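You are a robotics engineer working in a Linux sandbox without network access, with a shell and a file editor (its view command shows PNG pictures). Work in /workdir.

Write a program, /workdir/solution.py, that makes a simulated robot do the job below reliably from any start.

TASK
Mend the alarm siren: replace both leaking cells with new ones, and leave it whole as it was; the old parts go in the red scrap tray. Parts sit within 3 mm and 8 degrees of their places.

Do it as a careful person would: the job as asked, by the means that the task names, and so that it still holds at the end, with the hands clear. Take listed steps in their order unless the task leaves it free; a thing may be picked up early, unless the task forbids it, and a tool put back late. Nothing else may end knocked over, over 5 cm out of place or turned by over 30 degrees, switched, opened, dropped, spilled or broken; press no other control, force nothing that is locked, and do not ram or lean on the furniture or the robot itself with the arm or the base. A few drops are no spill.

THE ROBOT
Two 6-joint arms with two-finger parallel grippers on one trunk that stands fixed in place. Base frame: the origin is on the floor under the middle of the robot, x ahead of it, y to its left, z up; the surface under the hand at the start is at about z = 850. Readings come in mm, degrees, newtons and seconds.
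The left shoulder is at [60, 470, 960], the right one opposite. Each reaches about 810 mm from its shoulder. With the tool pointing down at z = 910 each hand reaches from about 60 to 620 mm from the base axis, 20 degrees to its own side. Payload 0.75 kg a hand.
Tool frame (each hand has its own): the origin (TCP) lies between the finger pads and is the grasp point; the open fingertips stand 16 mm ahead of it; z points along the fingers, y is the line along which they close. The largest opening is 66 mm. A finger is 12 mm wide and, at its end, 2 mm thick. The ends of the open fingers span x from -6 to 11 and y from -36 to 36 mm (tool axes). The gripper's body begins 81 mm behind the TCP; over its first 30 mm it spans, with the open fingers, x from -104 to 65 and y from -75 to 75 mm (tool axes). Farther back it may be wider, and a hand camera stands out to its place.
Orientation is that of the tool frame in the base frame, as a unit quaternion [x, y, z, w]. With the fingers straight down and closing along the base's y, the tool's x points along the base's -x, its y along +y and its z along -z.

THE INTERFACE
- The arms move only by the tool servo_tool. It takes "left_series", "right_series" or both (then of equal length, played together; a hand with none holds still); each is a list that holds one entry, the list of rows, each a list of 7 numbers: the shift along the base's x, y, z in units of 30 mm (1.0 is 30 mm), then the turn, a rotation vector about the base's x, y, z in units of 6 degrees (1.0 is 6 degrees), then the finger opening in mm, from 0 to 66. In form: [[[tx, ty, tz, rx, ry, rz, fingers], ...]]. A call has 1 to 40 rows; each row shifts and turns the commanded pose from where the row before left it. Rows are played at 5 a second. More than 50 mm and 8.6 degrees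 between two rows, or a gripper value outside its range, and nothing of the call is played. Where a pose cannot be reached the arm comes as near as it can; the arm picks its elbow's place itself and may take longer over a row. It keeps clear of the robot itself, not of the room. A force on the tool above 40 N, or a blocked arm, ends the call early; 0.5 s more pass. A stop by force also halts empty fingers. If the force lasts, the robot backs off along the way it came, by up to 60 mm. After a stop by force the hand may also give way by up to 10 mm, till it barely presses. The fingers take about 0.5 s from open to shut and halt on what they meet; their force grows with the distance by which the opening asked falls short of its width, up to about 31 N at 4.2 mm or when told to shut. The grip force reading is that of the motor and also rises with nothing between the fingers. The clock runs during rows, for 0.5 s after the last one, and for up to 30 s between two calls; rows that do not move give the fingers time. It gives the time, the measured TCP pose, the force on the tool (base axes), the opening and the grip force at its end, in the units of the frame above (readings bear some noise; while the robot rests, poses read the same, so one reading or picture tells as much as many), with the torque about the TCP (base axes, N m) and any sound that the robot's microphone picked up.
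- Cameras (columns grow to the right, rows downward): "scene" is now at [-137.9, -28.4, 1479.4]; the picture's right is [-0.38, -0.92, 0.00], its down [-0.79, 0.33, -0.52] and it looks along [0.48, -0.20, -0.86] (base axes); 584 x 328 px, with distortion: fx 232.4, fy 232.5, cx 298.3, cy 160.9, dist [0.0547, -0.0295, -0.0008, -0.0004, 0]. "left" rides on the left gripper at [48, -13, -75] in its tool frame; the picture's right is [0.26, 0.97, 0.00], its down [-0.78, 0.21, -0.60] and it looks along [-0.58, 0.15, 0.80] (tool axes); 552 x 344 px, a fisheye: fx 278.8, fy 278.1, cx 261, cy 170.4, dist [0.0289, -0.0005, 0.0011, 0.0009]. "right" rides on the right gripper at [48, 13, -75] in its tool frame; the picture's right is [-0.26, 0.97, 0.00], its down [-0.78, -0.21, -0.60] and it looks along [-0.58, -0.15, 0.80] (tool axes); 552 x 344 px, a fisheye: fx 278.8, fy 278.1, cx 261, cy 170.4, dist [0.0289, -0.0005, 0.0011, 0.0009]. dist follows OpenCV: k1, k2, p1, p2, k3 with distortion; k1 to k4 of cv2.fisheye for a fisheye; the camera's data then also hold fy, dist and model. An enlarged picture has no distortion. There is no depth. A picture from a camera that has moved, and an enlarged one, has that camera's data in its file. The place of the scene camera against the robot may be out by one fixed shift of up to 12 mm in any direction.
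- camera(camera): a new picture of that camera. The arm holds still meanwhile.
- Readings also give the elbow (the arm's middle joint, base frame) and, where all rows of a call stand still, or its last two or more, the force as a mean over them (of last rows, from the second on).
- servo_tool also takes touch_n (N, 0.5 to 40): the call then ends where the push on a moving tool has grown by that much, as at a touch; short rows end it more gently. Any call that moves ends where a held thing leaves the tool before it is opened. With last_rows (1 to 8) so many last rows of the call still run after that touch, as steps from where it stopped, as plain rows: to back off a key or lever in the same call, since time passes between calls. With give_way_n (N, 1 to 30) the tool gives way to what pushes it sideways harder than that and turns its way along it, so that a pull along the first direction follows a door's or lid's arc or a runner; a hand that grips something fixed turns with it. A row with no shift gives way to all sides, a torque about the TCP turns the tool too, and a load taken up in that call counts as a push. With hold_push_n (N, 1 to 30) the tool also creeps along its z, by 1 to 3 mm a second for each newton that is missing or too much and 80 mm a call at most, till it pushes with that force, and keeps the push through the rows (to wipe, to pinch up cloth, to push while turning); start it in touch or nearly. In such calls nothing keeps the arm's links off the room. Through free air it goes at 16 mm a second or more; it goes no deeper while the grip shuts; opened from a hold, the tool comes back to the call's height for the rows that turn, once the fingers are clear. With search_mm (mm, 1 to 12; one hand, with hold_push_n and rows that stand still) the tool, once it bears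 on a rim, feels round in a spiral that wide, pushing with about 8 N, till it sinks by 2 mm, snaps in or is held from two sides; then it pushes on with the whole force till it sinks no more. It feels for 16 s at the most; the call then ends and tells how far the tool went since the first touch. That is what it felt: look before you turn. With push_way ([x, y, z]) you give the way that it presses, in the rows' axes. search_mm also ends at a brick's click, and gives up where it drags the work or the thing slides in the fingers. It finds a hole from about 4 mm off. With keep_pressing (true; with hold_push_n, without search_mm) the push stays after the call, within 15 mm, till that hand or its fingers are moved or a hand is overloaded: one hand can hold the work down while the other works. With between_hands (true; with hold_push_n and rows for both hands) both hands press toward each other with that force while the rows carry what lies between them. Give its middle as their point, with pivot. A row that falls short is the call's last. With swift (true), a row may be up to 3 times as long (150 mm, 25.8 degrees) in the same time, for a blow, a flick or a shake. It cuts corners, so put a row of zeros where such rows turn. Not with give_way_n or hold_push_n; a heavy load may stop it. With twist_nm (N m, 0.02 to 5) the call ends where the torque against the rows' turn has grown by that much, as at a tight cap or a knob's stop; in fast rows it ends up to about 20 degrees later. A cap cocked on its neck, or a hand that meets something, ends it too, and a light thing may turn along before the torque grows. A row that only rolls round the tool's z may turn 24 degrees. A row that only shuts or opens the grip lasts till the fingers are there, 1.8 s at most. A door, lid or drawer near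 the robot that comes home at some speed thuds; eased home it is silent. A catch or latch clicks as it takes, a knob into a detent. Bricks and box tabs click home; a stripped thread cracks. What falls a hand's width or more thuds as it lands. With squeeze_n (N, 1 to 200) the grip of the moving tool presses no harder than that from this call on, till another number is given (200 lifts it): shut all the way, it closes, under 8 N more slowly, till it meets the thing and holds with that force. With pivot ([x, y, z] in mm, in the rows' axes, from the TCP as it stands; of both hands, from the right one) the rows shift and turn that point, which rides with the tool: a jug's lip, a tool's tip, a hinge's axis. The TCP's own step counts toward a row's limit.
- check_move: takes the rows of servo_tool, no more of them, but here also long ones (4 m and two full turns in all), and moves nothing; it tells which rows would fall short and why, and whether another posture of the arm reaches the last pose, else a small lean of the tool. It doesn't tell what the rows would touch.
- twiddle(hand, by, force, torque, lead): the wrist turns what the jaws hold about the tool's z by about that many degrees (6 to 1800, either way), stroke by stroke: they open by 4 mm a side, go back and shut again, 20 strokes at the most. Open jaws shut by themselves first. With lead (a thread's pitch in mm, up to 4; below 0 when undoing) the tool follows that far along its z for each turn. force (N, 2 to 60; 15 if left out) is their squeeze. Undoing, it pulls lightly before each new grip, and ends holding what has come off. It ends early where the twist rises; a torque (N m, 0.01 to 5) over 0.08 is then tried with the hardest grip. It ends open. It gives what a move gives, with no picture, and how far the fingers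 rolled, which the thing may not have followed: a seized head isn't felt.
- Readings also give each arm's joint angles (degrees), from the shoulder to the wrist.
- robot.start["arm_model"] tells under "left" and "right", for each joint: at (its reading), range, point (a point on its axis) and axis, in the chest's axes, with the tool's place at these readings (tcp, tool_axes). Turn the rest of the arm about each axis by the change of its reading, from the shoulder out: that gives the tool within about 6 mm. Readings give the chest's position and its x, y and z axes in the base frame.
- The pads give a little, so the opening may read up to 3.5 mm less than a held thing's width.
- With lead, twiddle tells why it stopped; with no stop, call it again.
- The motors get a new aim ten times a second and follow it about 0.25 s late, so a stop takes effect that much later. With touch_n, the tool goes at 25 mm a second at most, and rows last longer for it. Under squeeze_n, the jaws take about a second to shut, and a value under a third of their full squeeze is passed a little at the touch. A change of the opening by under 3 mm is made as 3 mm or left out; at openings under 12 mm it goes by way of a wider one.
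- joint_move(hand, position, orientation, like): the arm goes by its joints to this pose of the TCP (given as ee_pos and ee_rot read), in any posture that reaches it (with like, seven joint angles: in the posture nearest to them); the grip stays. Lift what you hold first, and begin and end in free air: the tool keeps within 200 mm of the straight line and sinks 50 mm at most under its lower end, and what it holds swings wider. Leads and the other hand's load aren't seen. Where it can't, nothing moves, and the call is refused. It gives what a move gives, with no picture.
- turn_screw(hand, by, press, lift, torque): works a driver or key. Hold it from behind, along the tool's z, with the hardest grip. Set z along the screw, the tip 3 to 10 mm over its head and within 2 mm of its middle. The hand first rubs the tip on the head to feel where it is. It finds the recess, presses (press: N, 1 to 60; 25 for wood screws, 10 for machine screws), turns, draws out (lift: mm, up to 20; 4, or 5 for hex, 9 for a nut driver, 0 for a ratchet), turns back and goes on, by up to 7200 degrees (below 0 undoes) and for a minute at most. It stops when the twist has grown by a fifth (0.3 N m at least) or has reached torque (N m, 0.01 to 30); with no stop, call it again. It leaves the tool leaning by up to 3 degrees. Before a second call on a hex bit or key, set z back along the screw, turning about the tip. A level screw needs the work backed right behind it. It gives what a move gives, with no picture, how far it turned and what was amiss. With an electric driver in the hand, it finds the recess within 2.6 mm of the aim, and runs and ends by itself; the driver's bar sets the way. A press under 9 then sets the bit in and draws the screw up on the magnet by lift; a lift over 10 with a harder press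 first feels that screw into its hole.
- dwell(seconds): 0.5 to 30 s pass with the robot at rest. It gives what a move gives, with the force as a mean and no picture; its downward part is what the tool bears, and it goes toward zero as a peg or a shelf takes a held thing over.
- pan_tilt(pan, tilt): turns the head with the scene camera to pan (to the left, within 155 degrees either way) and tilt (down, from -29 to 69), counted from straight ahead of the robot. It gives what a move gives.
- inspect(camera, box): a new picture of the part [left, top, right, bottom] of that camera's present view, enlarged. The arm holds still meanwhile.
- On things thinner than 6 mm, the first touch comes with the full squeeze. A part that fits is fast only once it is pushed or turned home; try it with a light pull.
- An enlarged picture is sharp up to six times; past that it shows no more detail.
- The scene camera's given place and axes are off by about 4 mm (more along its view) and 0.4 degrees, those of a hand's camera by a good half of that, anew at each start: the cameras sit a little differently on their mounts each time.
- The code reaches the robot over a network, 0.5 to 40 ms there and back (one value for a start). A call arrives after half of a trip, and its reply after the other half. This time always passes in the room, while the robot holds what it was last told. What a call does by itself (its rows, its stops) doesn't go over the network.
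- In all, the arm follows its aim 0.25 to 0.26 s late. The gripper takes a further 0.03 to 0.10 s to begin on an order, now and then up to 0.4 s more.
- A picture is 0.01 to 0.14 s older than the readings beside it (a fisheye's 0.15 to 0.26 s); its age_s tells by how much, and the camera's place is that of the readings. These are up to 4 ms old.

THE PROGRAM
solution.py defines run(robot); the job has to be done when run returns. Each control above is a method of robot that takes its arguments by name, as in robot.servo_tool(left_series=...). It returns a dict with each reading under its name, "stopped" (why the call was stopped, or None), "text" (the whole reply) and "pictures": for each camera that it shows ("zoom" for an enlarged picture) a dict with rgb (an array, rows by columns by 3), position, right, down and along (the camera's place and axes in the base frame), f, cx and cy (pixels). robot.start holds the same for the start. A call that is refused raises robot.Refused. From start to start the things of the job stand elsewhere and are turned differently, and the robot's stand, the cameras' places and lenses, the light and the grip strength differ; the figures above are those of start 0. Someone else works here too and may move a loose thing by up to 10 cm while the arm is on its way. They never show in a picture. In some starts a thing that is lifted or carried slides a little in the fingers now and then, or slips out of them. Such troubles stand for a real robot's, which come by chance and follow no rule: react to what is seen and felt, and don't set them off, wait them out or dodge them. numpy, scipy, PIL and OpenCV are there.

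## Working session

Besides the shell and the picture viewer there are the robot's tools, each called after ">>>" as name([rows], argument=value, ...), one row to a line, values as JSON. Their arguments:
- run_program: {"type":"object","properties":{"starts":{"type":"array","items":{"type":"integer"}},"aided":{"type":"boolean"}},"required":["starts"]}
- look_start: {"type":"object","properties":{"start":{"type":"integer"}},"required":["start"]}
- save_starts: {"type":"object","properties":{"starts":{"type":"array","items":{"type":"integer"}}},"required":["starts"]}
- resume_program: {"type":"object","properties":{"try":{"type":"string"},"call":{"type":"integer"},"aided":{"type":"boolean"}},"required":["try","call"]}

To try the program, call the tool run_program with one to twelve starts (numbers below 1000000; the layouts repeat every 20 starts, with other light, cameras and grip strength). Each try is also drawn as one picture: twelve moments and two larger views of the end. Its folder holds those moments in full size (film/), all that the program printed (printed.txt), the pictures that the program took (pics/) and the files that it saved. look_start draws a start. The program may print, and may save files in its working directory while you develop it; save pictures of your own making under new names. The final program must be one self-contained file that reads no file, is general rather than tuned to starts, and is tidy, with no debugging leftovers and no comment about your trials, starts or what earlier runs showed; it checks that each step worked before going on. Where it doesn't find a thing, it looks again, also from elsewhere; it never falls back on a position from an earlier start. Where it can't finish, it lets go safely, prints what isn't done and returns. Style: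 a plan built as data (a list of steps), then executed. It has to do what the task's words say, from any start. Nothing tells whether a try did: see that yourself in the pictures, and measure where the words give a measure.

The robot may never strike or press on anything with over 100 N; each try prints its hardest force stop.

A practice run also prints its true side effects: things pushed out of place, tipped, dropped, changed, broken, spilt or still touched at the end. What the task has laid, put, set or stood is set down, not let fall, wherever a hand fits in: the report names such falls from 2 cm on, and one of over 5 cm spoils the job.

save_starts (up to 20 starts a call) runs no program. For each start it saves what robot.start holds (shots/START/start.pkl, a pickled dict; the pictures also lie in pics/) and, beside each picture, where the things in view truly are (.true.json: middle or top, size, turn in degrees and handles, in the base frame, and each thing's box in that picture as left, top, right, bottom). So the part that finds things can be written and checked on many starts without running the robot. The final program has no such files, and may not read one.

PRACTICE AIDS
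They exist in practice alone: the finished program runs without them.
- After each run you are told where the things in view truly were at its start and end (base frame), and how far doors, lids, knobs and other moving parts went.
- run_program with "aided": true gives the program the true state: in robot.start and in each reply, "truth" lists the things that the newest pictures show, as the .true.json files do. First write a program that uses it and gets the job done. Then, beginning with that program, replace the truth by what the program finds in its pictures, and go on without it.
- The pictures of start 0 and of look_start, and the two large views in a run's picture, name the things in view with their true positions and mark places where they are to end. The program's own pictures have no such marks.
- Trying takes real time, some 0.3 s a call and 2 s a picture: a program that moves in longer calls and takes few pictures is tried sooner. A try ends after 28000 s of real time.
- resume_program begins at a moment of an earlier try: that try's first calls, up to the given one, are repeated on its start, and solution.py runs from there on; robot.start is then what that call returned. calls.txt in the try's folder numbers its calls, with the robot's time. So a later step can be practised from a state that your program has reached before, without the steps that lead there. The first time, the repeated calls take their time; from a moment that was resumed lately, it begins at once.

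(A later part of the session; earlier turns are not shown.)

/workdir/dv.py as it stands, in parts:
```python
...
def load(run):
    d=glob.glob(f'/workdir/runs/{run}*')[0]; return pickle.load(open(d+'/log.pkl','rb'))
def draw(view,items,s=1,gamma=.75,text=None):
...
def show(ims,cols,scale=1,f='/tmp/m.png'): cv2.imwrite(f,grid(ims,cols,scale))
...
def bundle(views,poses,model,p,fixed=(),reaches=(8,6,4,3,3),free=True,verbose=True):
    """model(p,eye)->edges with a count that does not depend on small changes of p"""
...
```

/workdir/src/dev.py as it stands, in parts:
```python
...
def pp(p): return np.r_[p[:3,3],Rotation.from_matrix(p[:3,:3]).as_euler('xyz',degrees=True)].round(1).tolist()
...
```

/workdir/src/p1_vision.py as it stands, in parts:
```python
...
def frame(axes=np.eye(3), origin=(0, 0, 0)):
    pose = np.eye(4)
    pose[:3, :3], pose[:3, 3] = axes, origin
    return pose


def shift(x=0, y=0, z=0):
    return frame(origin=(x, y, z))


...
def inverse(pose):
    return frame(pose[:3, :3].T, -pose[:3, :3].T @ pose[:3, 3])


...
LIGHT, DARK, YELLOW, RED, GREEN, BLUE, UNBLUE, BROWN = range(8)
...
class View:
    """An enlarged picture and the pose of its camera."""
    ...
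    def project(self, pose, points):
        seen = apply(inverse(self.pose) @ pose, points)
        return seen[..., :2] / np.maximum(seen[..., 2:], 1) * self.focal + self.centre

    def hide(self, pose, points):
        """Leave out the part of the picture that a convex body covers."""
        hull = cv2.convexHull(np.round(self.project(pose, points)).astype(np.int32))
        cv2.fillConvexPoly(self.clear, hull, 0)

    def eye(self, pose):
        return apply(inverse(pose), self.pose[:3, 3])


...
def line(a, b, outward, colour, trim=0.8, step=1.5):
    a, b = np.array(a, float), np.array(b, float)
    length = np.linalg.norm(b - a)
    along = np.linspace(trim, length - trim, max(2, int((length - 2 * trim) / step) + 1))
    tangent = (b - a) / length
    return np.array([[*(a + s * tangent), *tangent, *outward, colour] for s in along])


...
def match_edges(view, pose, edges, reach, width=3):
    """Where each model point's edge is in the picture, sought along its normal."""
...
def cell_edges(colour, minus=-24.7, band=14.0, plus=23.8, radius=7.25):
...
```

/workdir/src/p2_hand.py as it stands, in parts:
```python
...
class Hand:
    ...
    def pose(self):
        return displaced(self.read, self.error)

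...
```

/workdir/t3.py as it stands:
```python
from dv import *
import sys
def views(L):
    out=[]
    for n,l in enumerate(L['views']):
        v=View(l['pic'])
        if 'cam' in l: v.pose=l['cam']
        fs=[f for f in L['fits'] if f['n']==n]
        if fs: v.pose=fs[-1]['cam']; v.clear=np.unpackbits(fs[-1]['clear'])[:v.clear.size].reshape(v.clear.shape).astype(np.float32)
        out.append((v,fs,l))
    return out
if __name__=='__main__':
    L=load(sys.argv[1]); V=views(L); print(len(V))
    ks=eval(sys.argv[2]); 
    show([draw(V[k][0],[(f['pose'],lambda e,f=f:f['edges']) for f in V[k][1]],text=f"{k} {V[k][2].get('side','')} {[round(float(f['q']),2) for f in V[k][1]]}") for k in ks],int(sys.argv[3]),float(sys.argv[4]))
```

View /tmp/m.png

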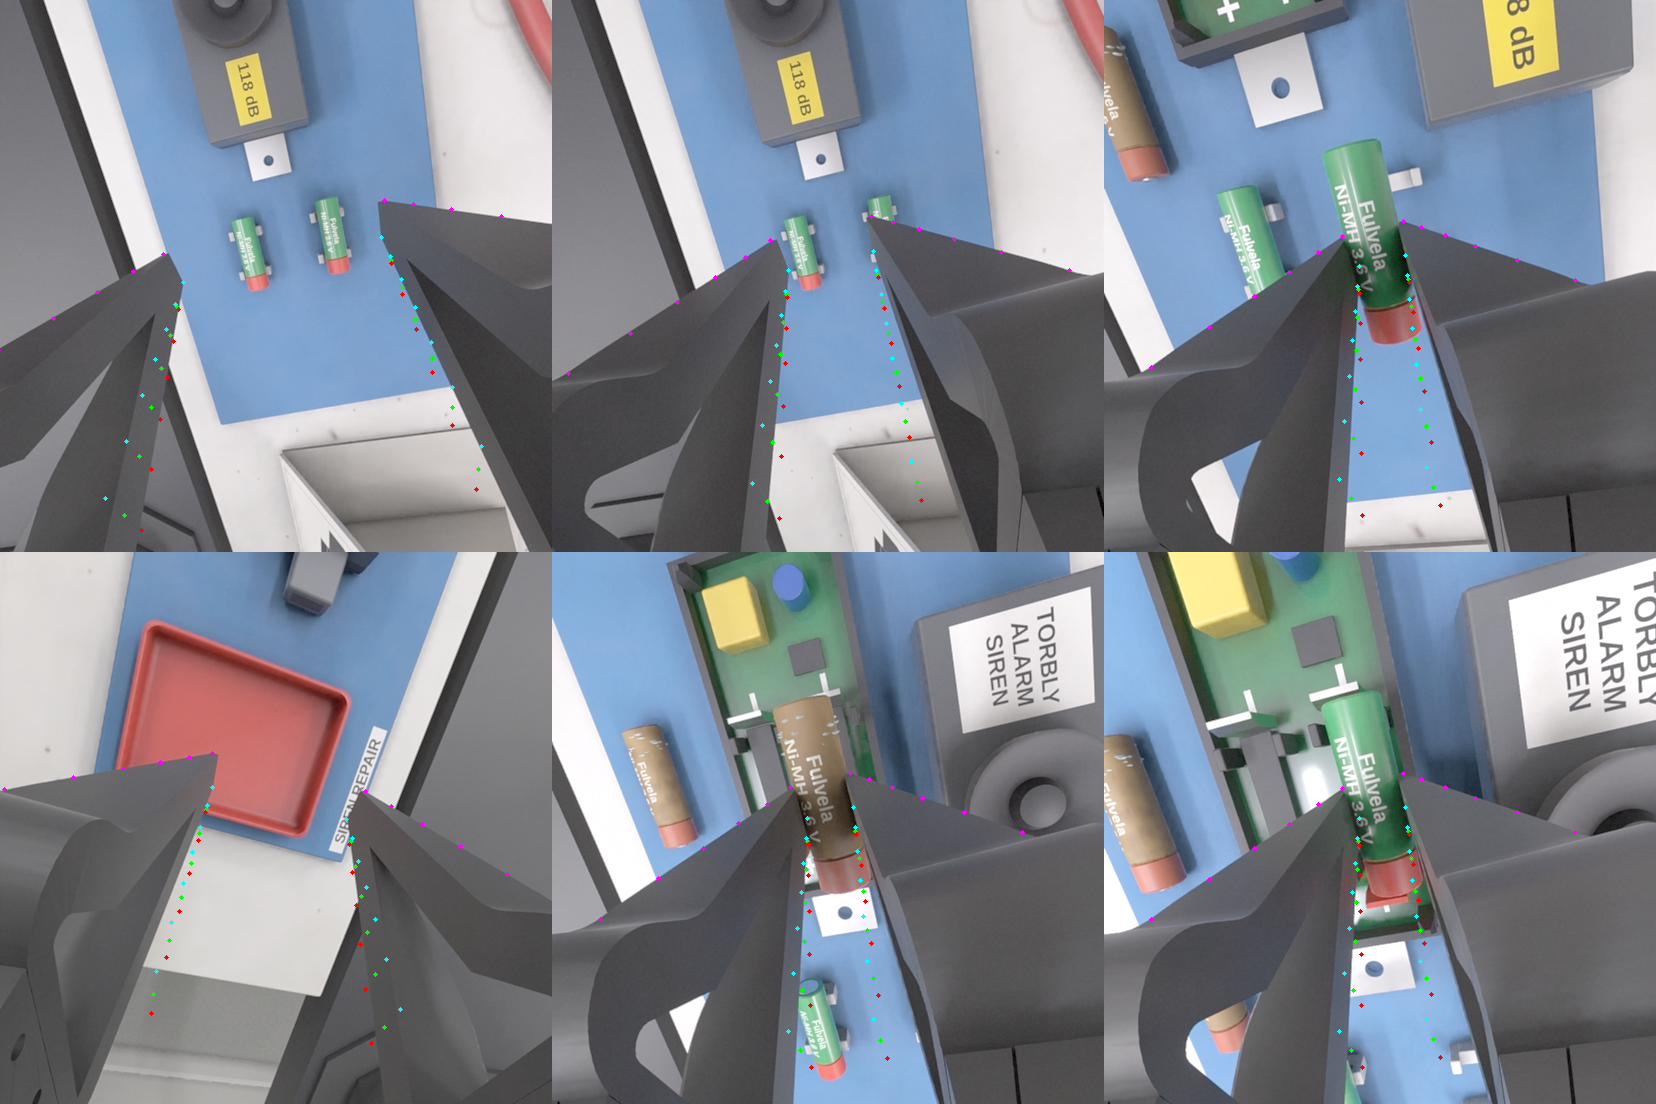

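```bash
cd /workdir; cat > t7.py <<'E'
from t3 import *
L=load('012'); V=views(L)
ks=[0,1,2,3,4,14,20,37,23]
vs=[View(V[k][2]['pic']) for k in ks]; poses=[]
for k,v in zip(ks,vs):
    l=V[k][2]
    if k<5: poses.append(V[k][1][-1]['pose'])
    else: v.pose=l['cam']; poses.append(l['pose'])
gaps={}
def seg(a,b,o,n):
    E=line(a,b,o,DARK,.6,5); return E[0]+np.linspace(0,1,n)[:,None]*(E[-1]-E[0])
def fm(p,g):
    E=[]
    for s in(-1,1):
        y=s*(g/2+p['o']); w=p['w']
        E+=[seg((-w,y,16),(w,y,16),(0,-s,1),14),seg((-w,y,16),(-w-p['k']*30,y+s*p['m']*30,-14),(-1,-s,0),30),
            seg((w,y+s*p['t'],16),(w+p['k2']*25,y+s*(p['t']+p['m2']*25),-9),(1,s,1),25)]
    return np.vstack(E)
p=dict(w=4.95,o=0,k=.28,m=.08,t=1.6,k2=.206,m2=.44)
G=[V[k][2]['gap'] for k in ks]; eyes=[]
class M:
    def __call__(s,p,e):
        i=int(np.argmin([np.linalg.norm(v.eye(P)-e) for v,P in zip(vs,poses)])); E=fm(p,G[i]); return E,np.ones(len(E),bool)
for i in range(len(poses)): poses[i]=poses[i]@shift(x=1e-3*i)
bundle(vs,poses,M(),p,fixed=('o',),reaches=(10,6,4,3,3))
for v,P in zip(vs,poses): print(v.eye(P))
show([draw(v,[(P,lambda e:fm(p,g))],gamma=.55) for v,P,g in zip(vs,poses,G)],5,.7)
E
python t7.py
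```

```text
med 0.062 {'w': 4.75, 'o': 0.0, 'k': 0.37, 'm': 0.11, 't': 3.13, 'k2': 0.22, 'm2': 0.47}
[ 48.42 -15.33 -76.7 ]
[ 48.58 -15.79 -77.02]
[ 47.78  14.34 -71.21]
[ 48.1   14.44 -71.6 ]
[ 48.76  13.71 -71.99]
[ 47.44   9.72 -67.66]
[ 47.71   9.86 -68.2 ]
[ 48.05  12.4  -71.17]
[ 47.68  15.03 -71.21]
```

View /tmp/m.png

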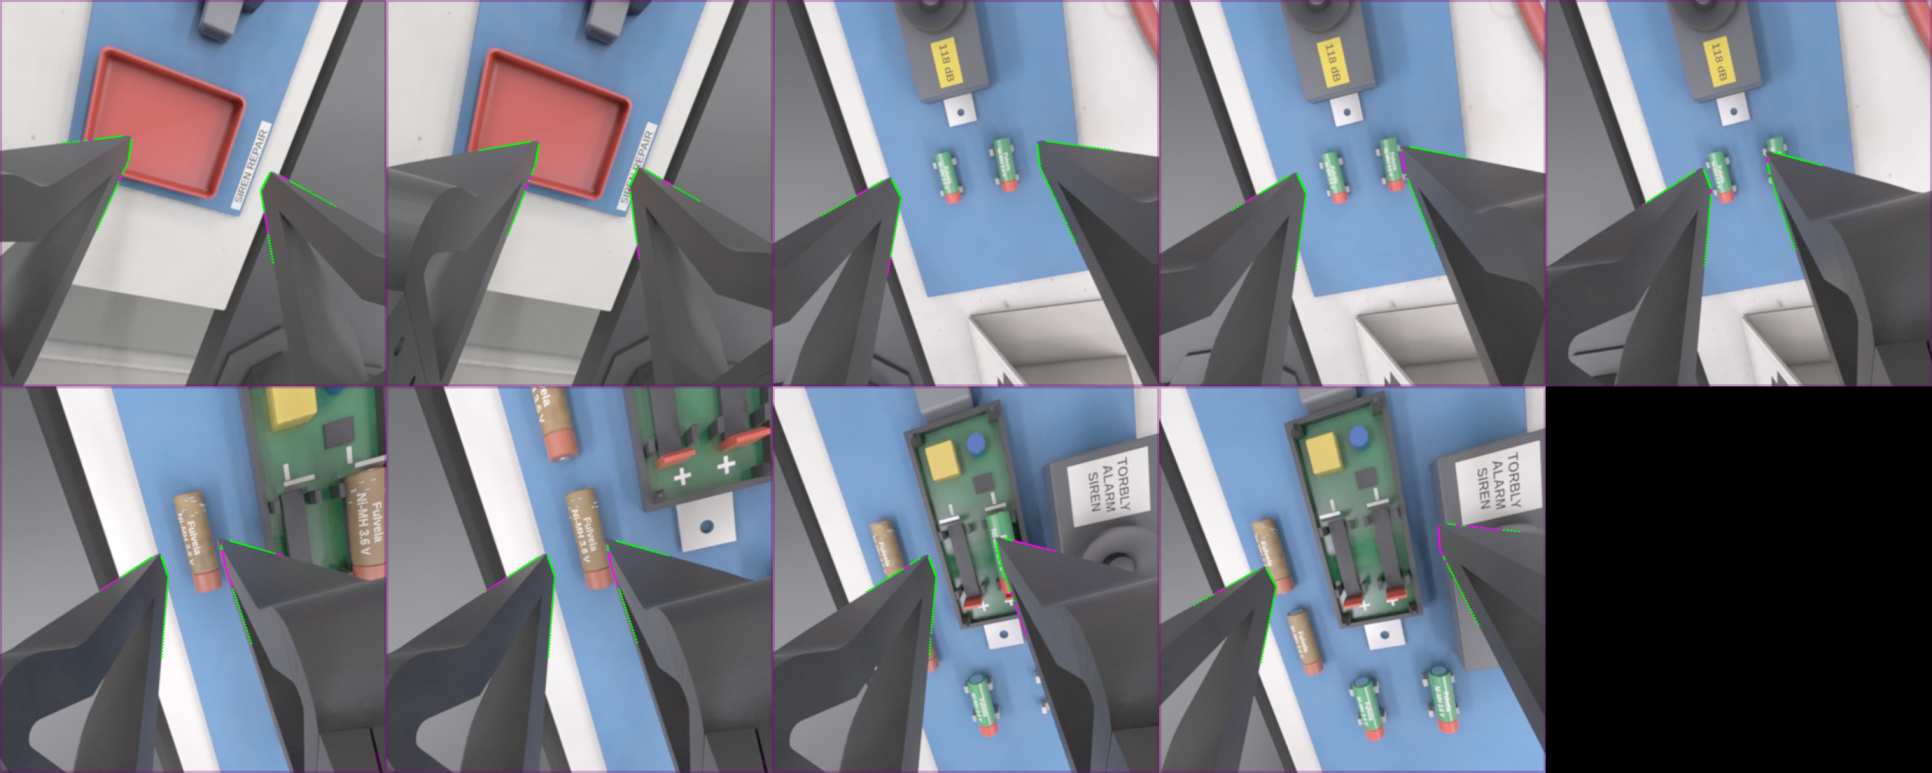

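```bash
cd /workdir; cat > t7.py <<'E'
from t3 import *
L=load('012'); V=views(L); D=[]
for k in [0,1,2,3,4,14,20,15,21]:
    l=V[k][2]; v=View(l['pic']); D.append((v,l['read'],l['gap'],0 if l['side']=='left' else 1))
for l in [l for l in load('004') if l['box']==[160,60,360,260]][:4]:
    r=l['read']; D.append((View(l['pic']),frame(Rotation.from_quat(r['right_ee_rot']).as_matrix(),r['right_ee_pos']),r['right_finger_gap'],2))
mounts={}
for c in range(3):
    ms=[inverse(r)@v.pose for v,r,g,cc in D if cc==c]; mounts[c]=frame(Rotation.from_matrix([m[:3,:3] for m in ms]).mean().as_matrix(),np.mean([m[:3,3] for m in ms],0)); print(mounts[c][:3,3],np.std([m[:3,3] for m in ms],0))
def seg(a,b,o,n,trim=.6):
    E=line(a,b,o,DARK,trim,5); return E[0]+np.linspace(0,1,n)[:,None]*(E[-1]-E[0])
def fm(p,g):
    w,k,m,t,k2,m2=p[:6];E=[]
    for s in(-1,1):
        y=s*g/2
        E+=[seg((-w,y,16),(w,y,16),(0,-s,1),14),seg((-w,y,16),(-w-k*24,y+s*m*24,-8),(-1,-s,0),30),
            seg((w,y+s*t,16),(w+k2*18,y+s*(t+m2*18),-2),(1,s,1),25),seg((w,y,16),(w,y+s*t,16),(1,0,1),2,.5)]
    return np.vstack(E)
p=np.array([4.95,.33,.1,1.6,.206,.44, 46.2,-14.6,-78.1, 46.07,13.67,-72.5, 46.07,13.6,-72.5])
def tool(p,v,c): return v.pose@inverse(frame(mounts[c][:3,:3],p[6+3*c:9+3*c]))
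for reach in(8,5,3,3):
    Q=[match_edges(v,tool(p,v,c),fm(p,g),reach) for v,r,g,c in D]
    f=lambda p:np.concatenate([((v.project(tool(p,v,c),fm(p,g)[:,:3])-q[0])*q[1]).sum(1)[q[2]] for (v,r,g,c),q in zip(D,Q)])
    s=least_squares(f,p,loss='cauchy',f_scale=reach/8); p=s.x; print(p.round(3).tolist(),np.median(abs(s.fun)))
show([draw(v,[(tool(p,v,c),lambda e:fm(p,g))],gamma=.55) for v,r,g,c in D[1:3]+D[5:6]+D[-3:]],3,.9)
E
python t7.py
```

```text
[ 47.3  -12.7  -74.83] [0.04 0.02 0.01]
[ 47.26  14.46 -76.74] [0.39 0.18 0.55]
[ 48.6   11.17 -76.2 ] [0.08 0.19 0.12]
[4.993, 0.349, 0.1, 1.694, 0.201, 0.446, 46.327, -14.588, -78.114, 46.075, 13.535, -72.346, 46.2, 13.641, -72.647] 0.17890561520557663
[4.991, 0.342, 0.096, 1.705, 0.201, 0.447, 46.311, -14.583, -78.084, 46.098, 13.556, -72.412, 46.205, 13.639, -72.66] 0.15653752518162917
[4.985, 0.337, 0.094, 1.726, 0.2, 0.447, 46.292, -14.578, -78.06, 46.106, 13.565, -72.435, 46.212, 13.642, -72.679] 0.14268813879385303
[4.984, 0.337, 0.094, 1.728, 0.2, 0.447, 46.29, -14.576, -78.057, 46.106, 13.566, -72.435, 46.214, 13.643, -72.683] 0.1409211257117952
```

View /tmp/m.png

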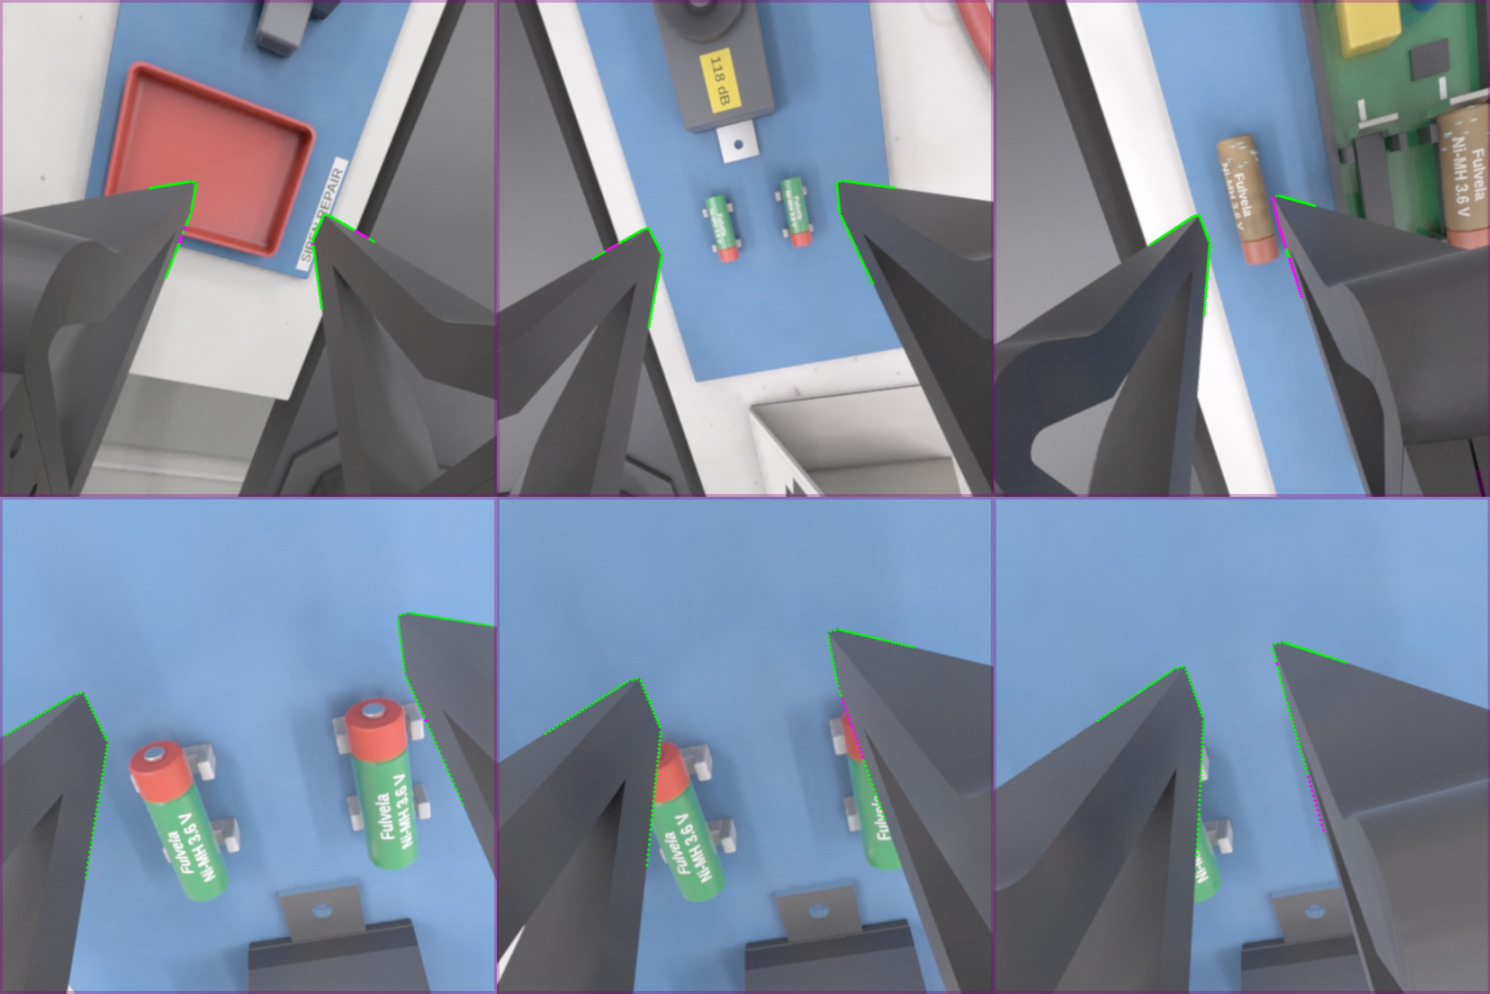

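```bash
cd /workdir; cat > t8.py <<'E'
from t3 import *
L=load('012'); V=views(L)
# new cell size, multi view with stands known level
ks=[30,31,38,39,32,40]
vs=[View(V[k][2]['pic']) for k in ks]; poses=[]
for k,v in zip(ks,vs):
    v.pose=V[k][0].pose; l=V[k][2]; poses.append(V[k][1][-1]['pose'])
    for side in(-1,1): v.hide(l['pose'],[(x*(5.5+w*b),side*(l['gap']/2+y+m*b),16.6-b) for b in(0,65) for x in(-1,1) for y,m,w in((-.4,.094,.34),(2.3,.45,.21))])
p=dict(r=7.25,minus=-24.7,band=14,plus=23.8)
def model(p,e):
    E=cell_edges(GREEN,p['minus'],p['band'],p['plus'],p['r'])(e); return E,np.ones(len(E),bool)
bundle(vs,poses,model,p,fixed=('minus','plus'),reaches=(6,4,3,3))
for k,P in zip(ks,poses): print(pp(inverse(V[k][1][-1]['pose'])@P))
show([draw(v,[(P,lambda e:model(p,e)[0])],s=2)[200:800,280:800] for v,P in zip(vs,poses)],3,1)
E
python t8.py
```

```text
med 0.161 {'r': 7.02, 'minus': -24.7, 'band': 13.8, 'plus': 23.8}
[-0.1, 0.3, 1.3, 10.1, 1.2, -0.4]
[-0.1, 0.2, 1.3, -2.1, 0.6, -0.2]
[-0.1, 0.3, 1.3, -3.8, 0.8, -0.3]
[-0.1, 0.2, 1.3, 0.0, 0.4, -0.3]
[0.2, 0.4, 2.5, -11.3, 2.3, -0.0]
[0.2, 0.3, 2.3, 4.0, 1.8, -0.3]
```

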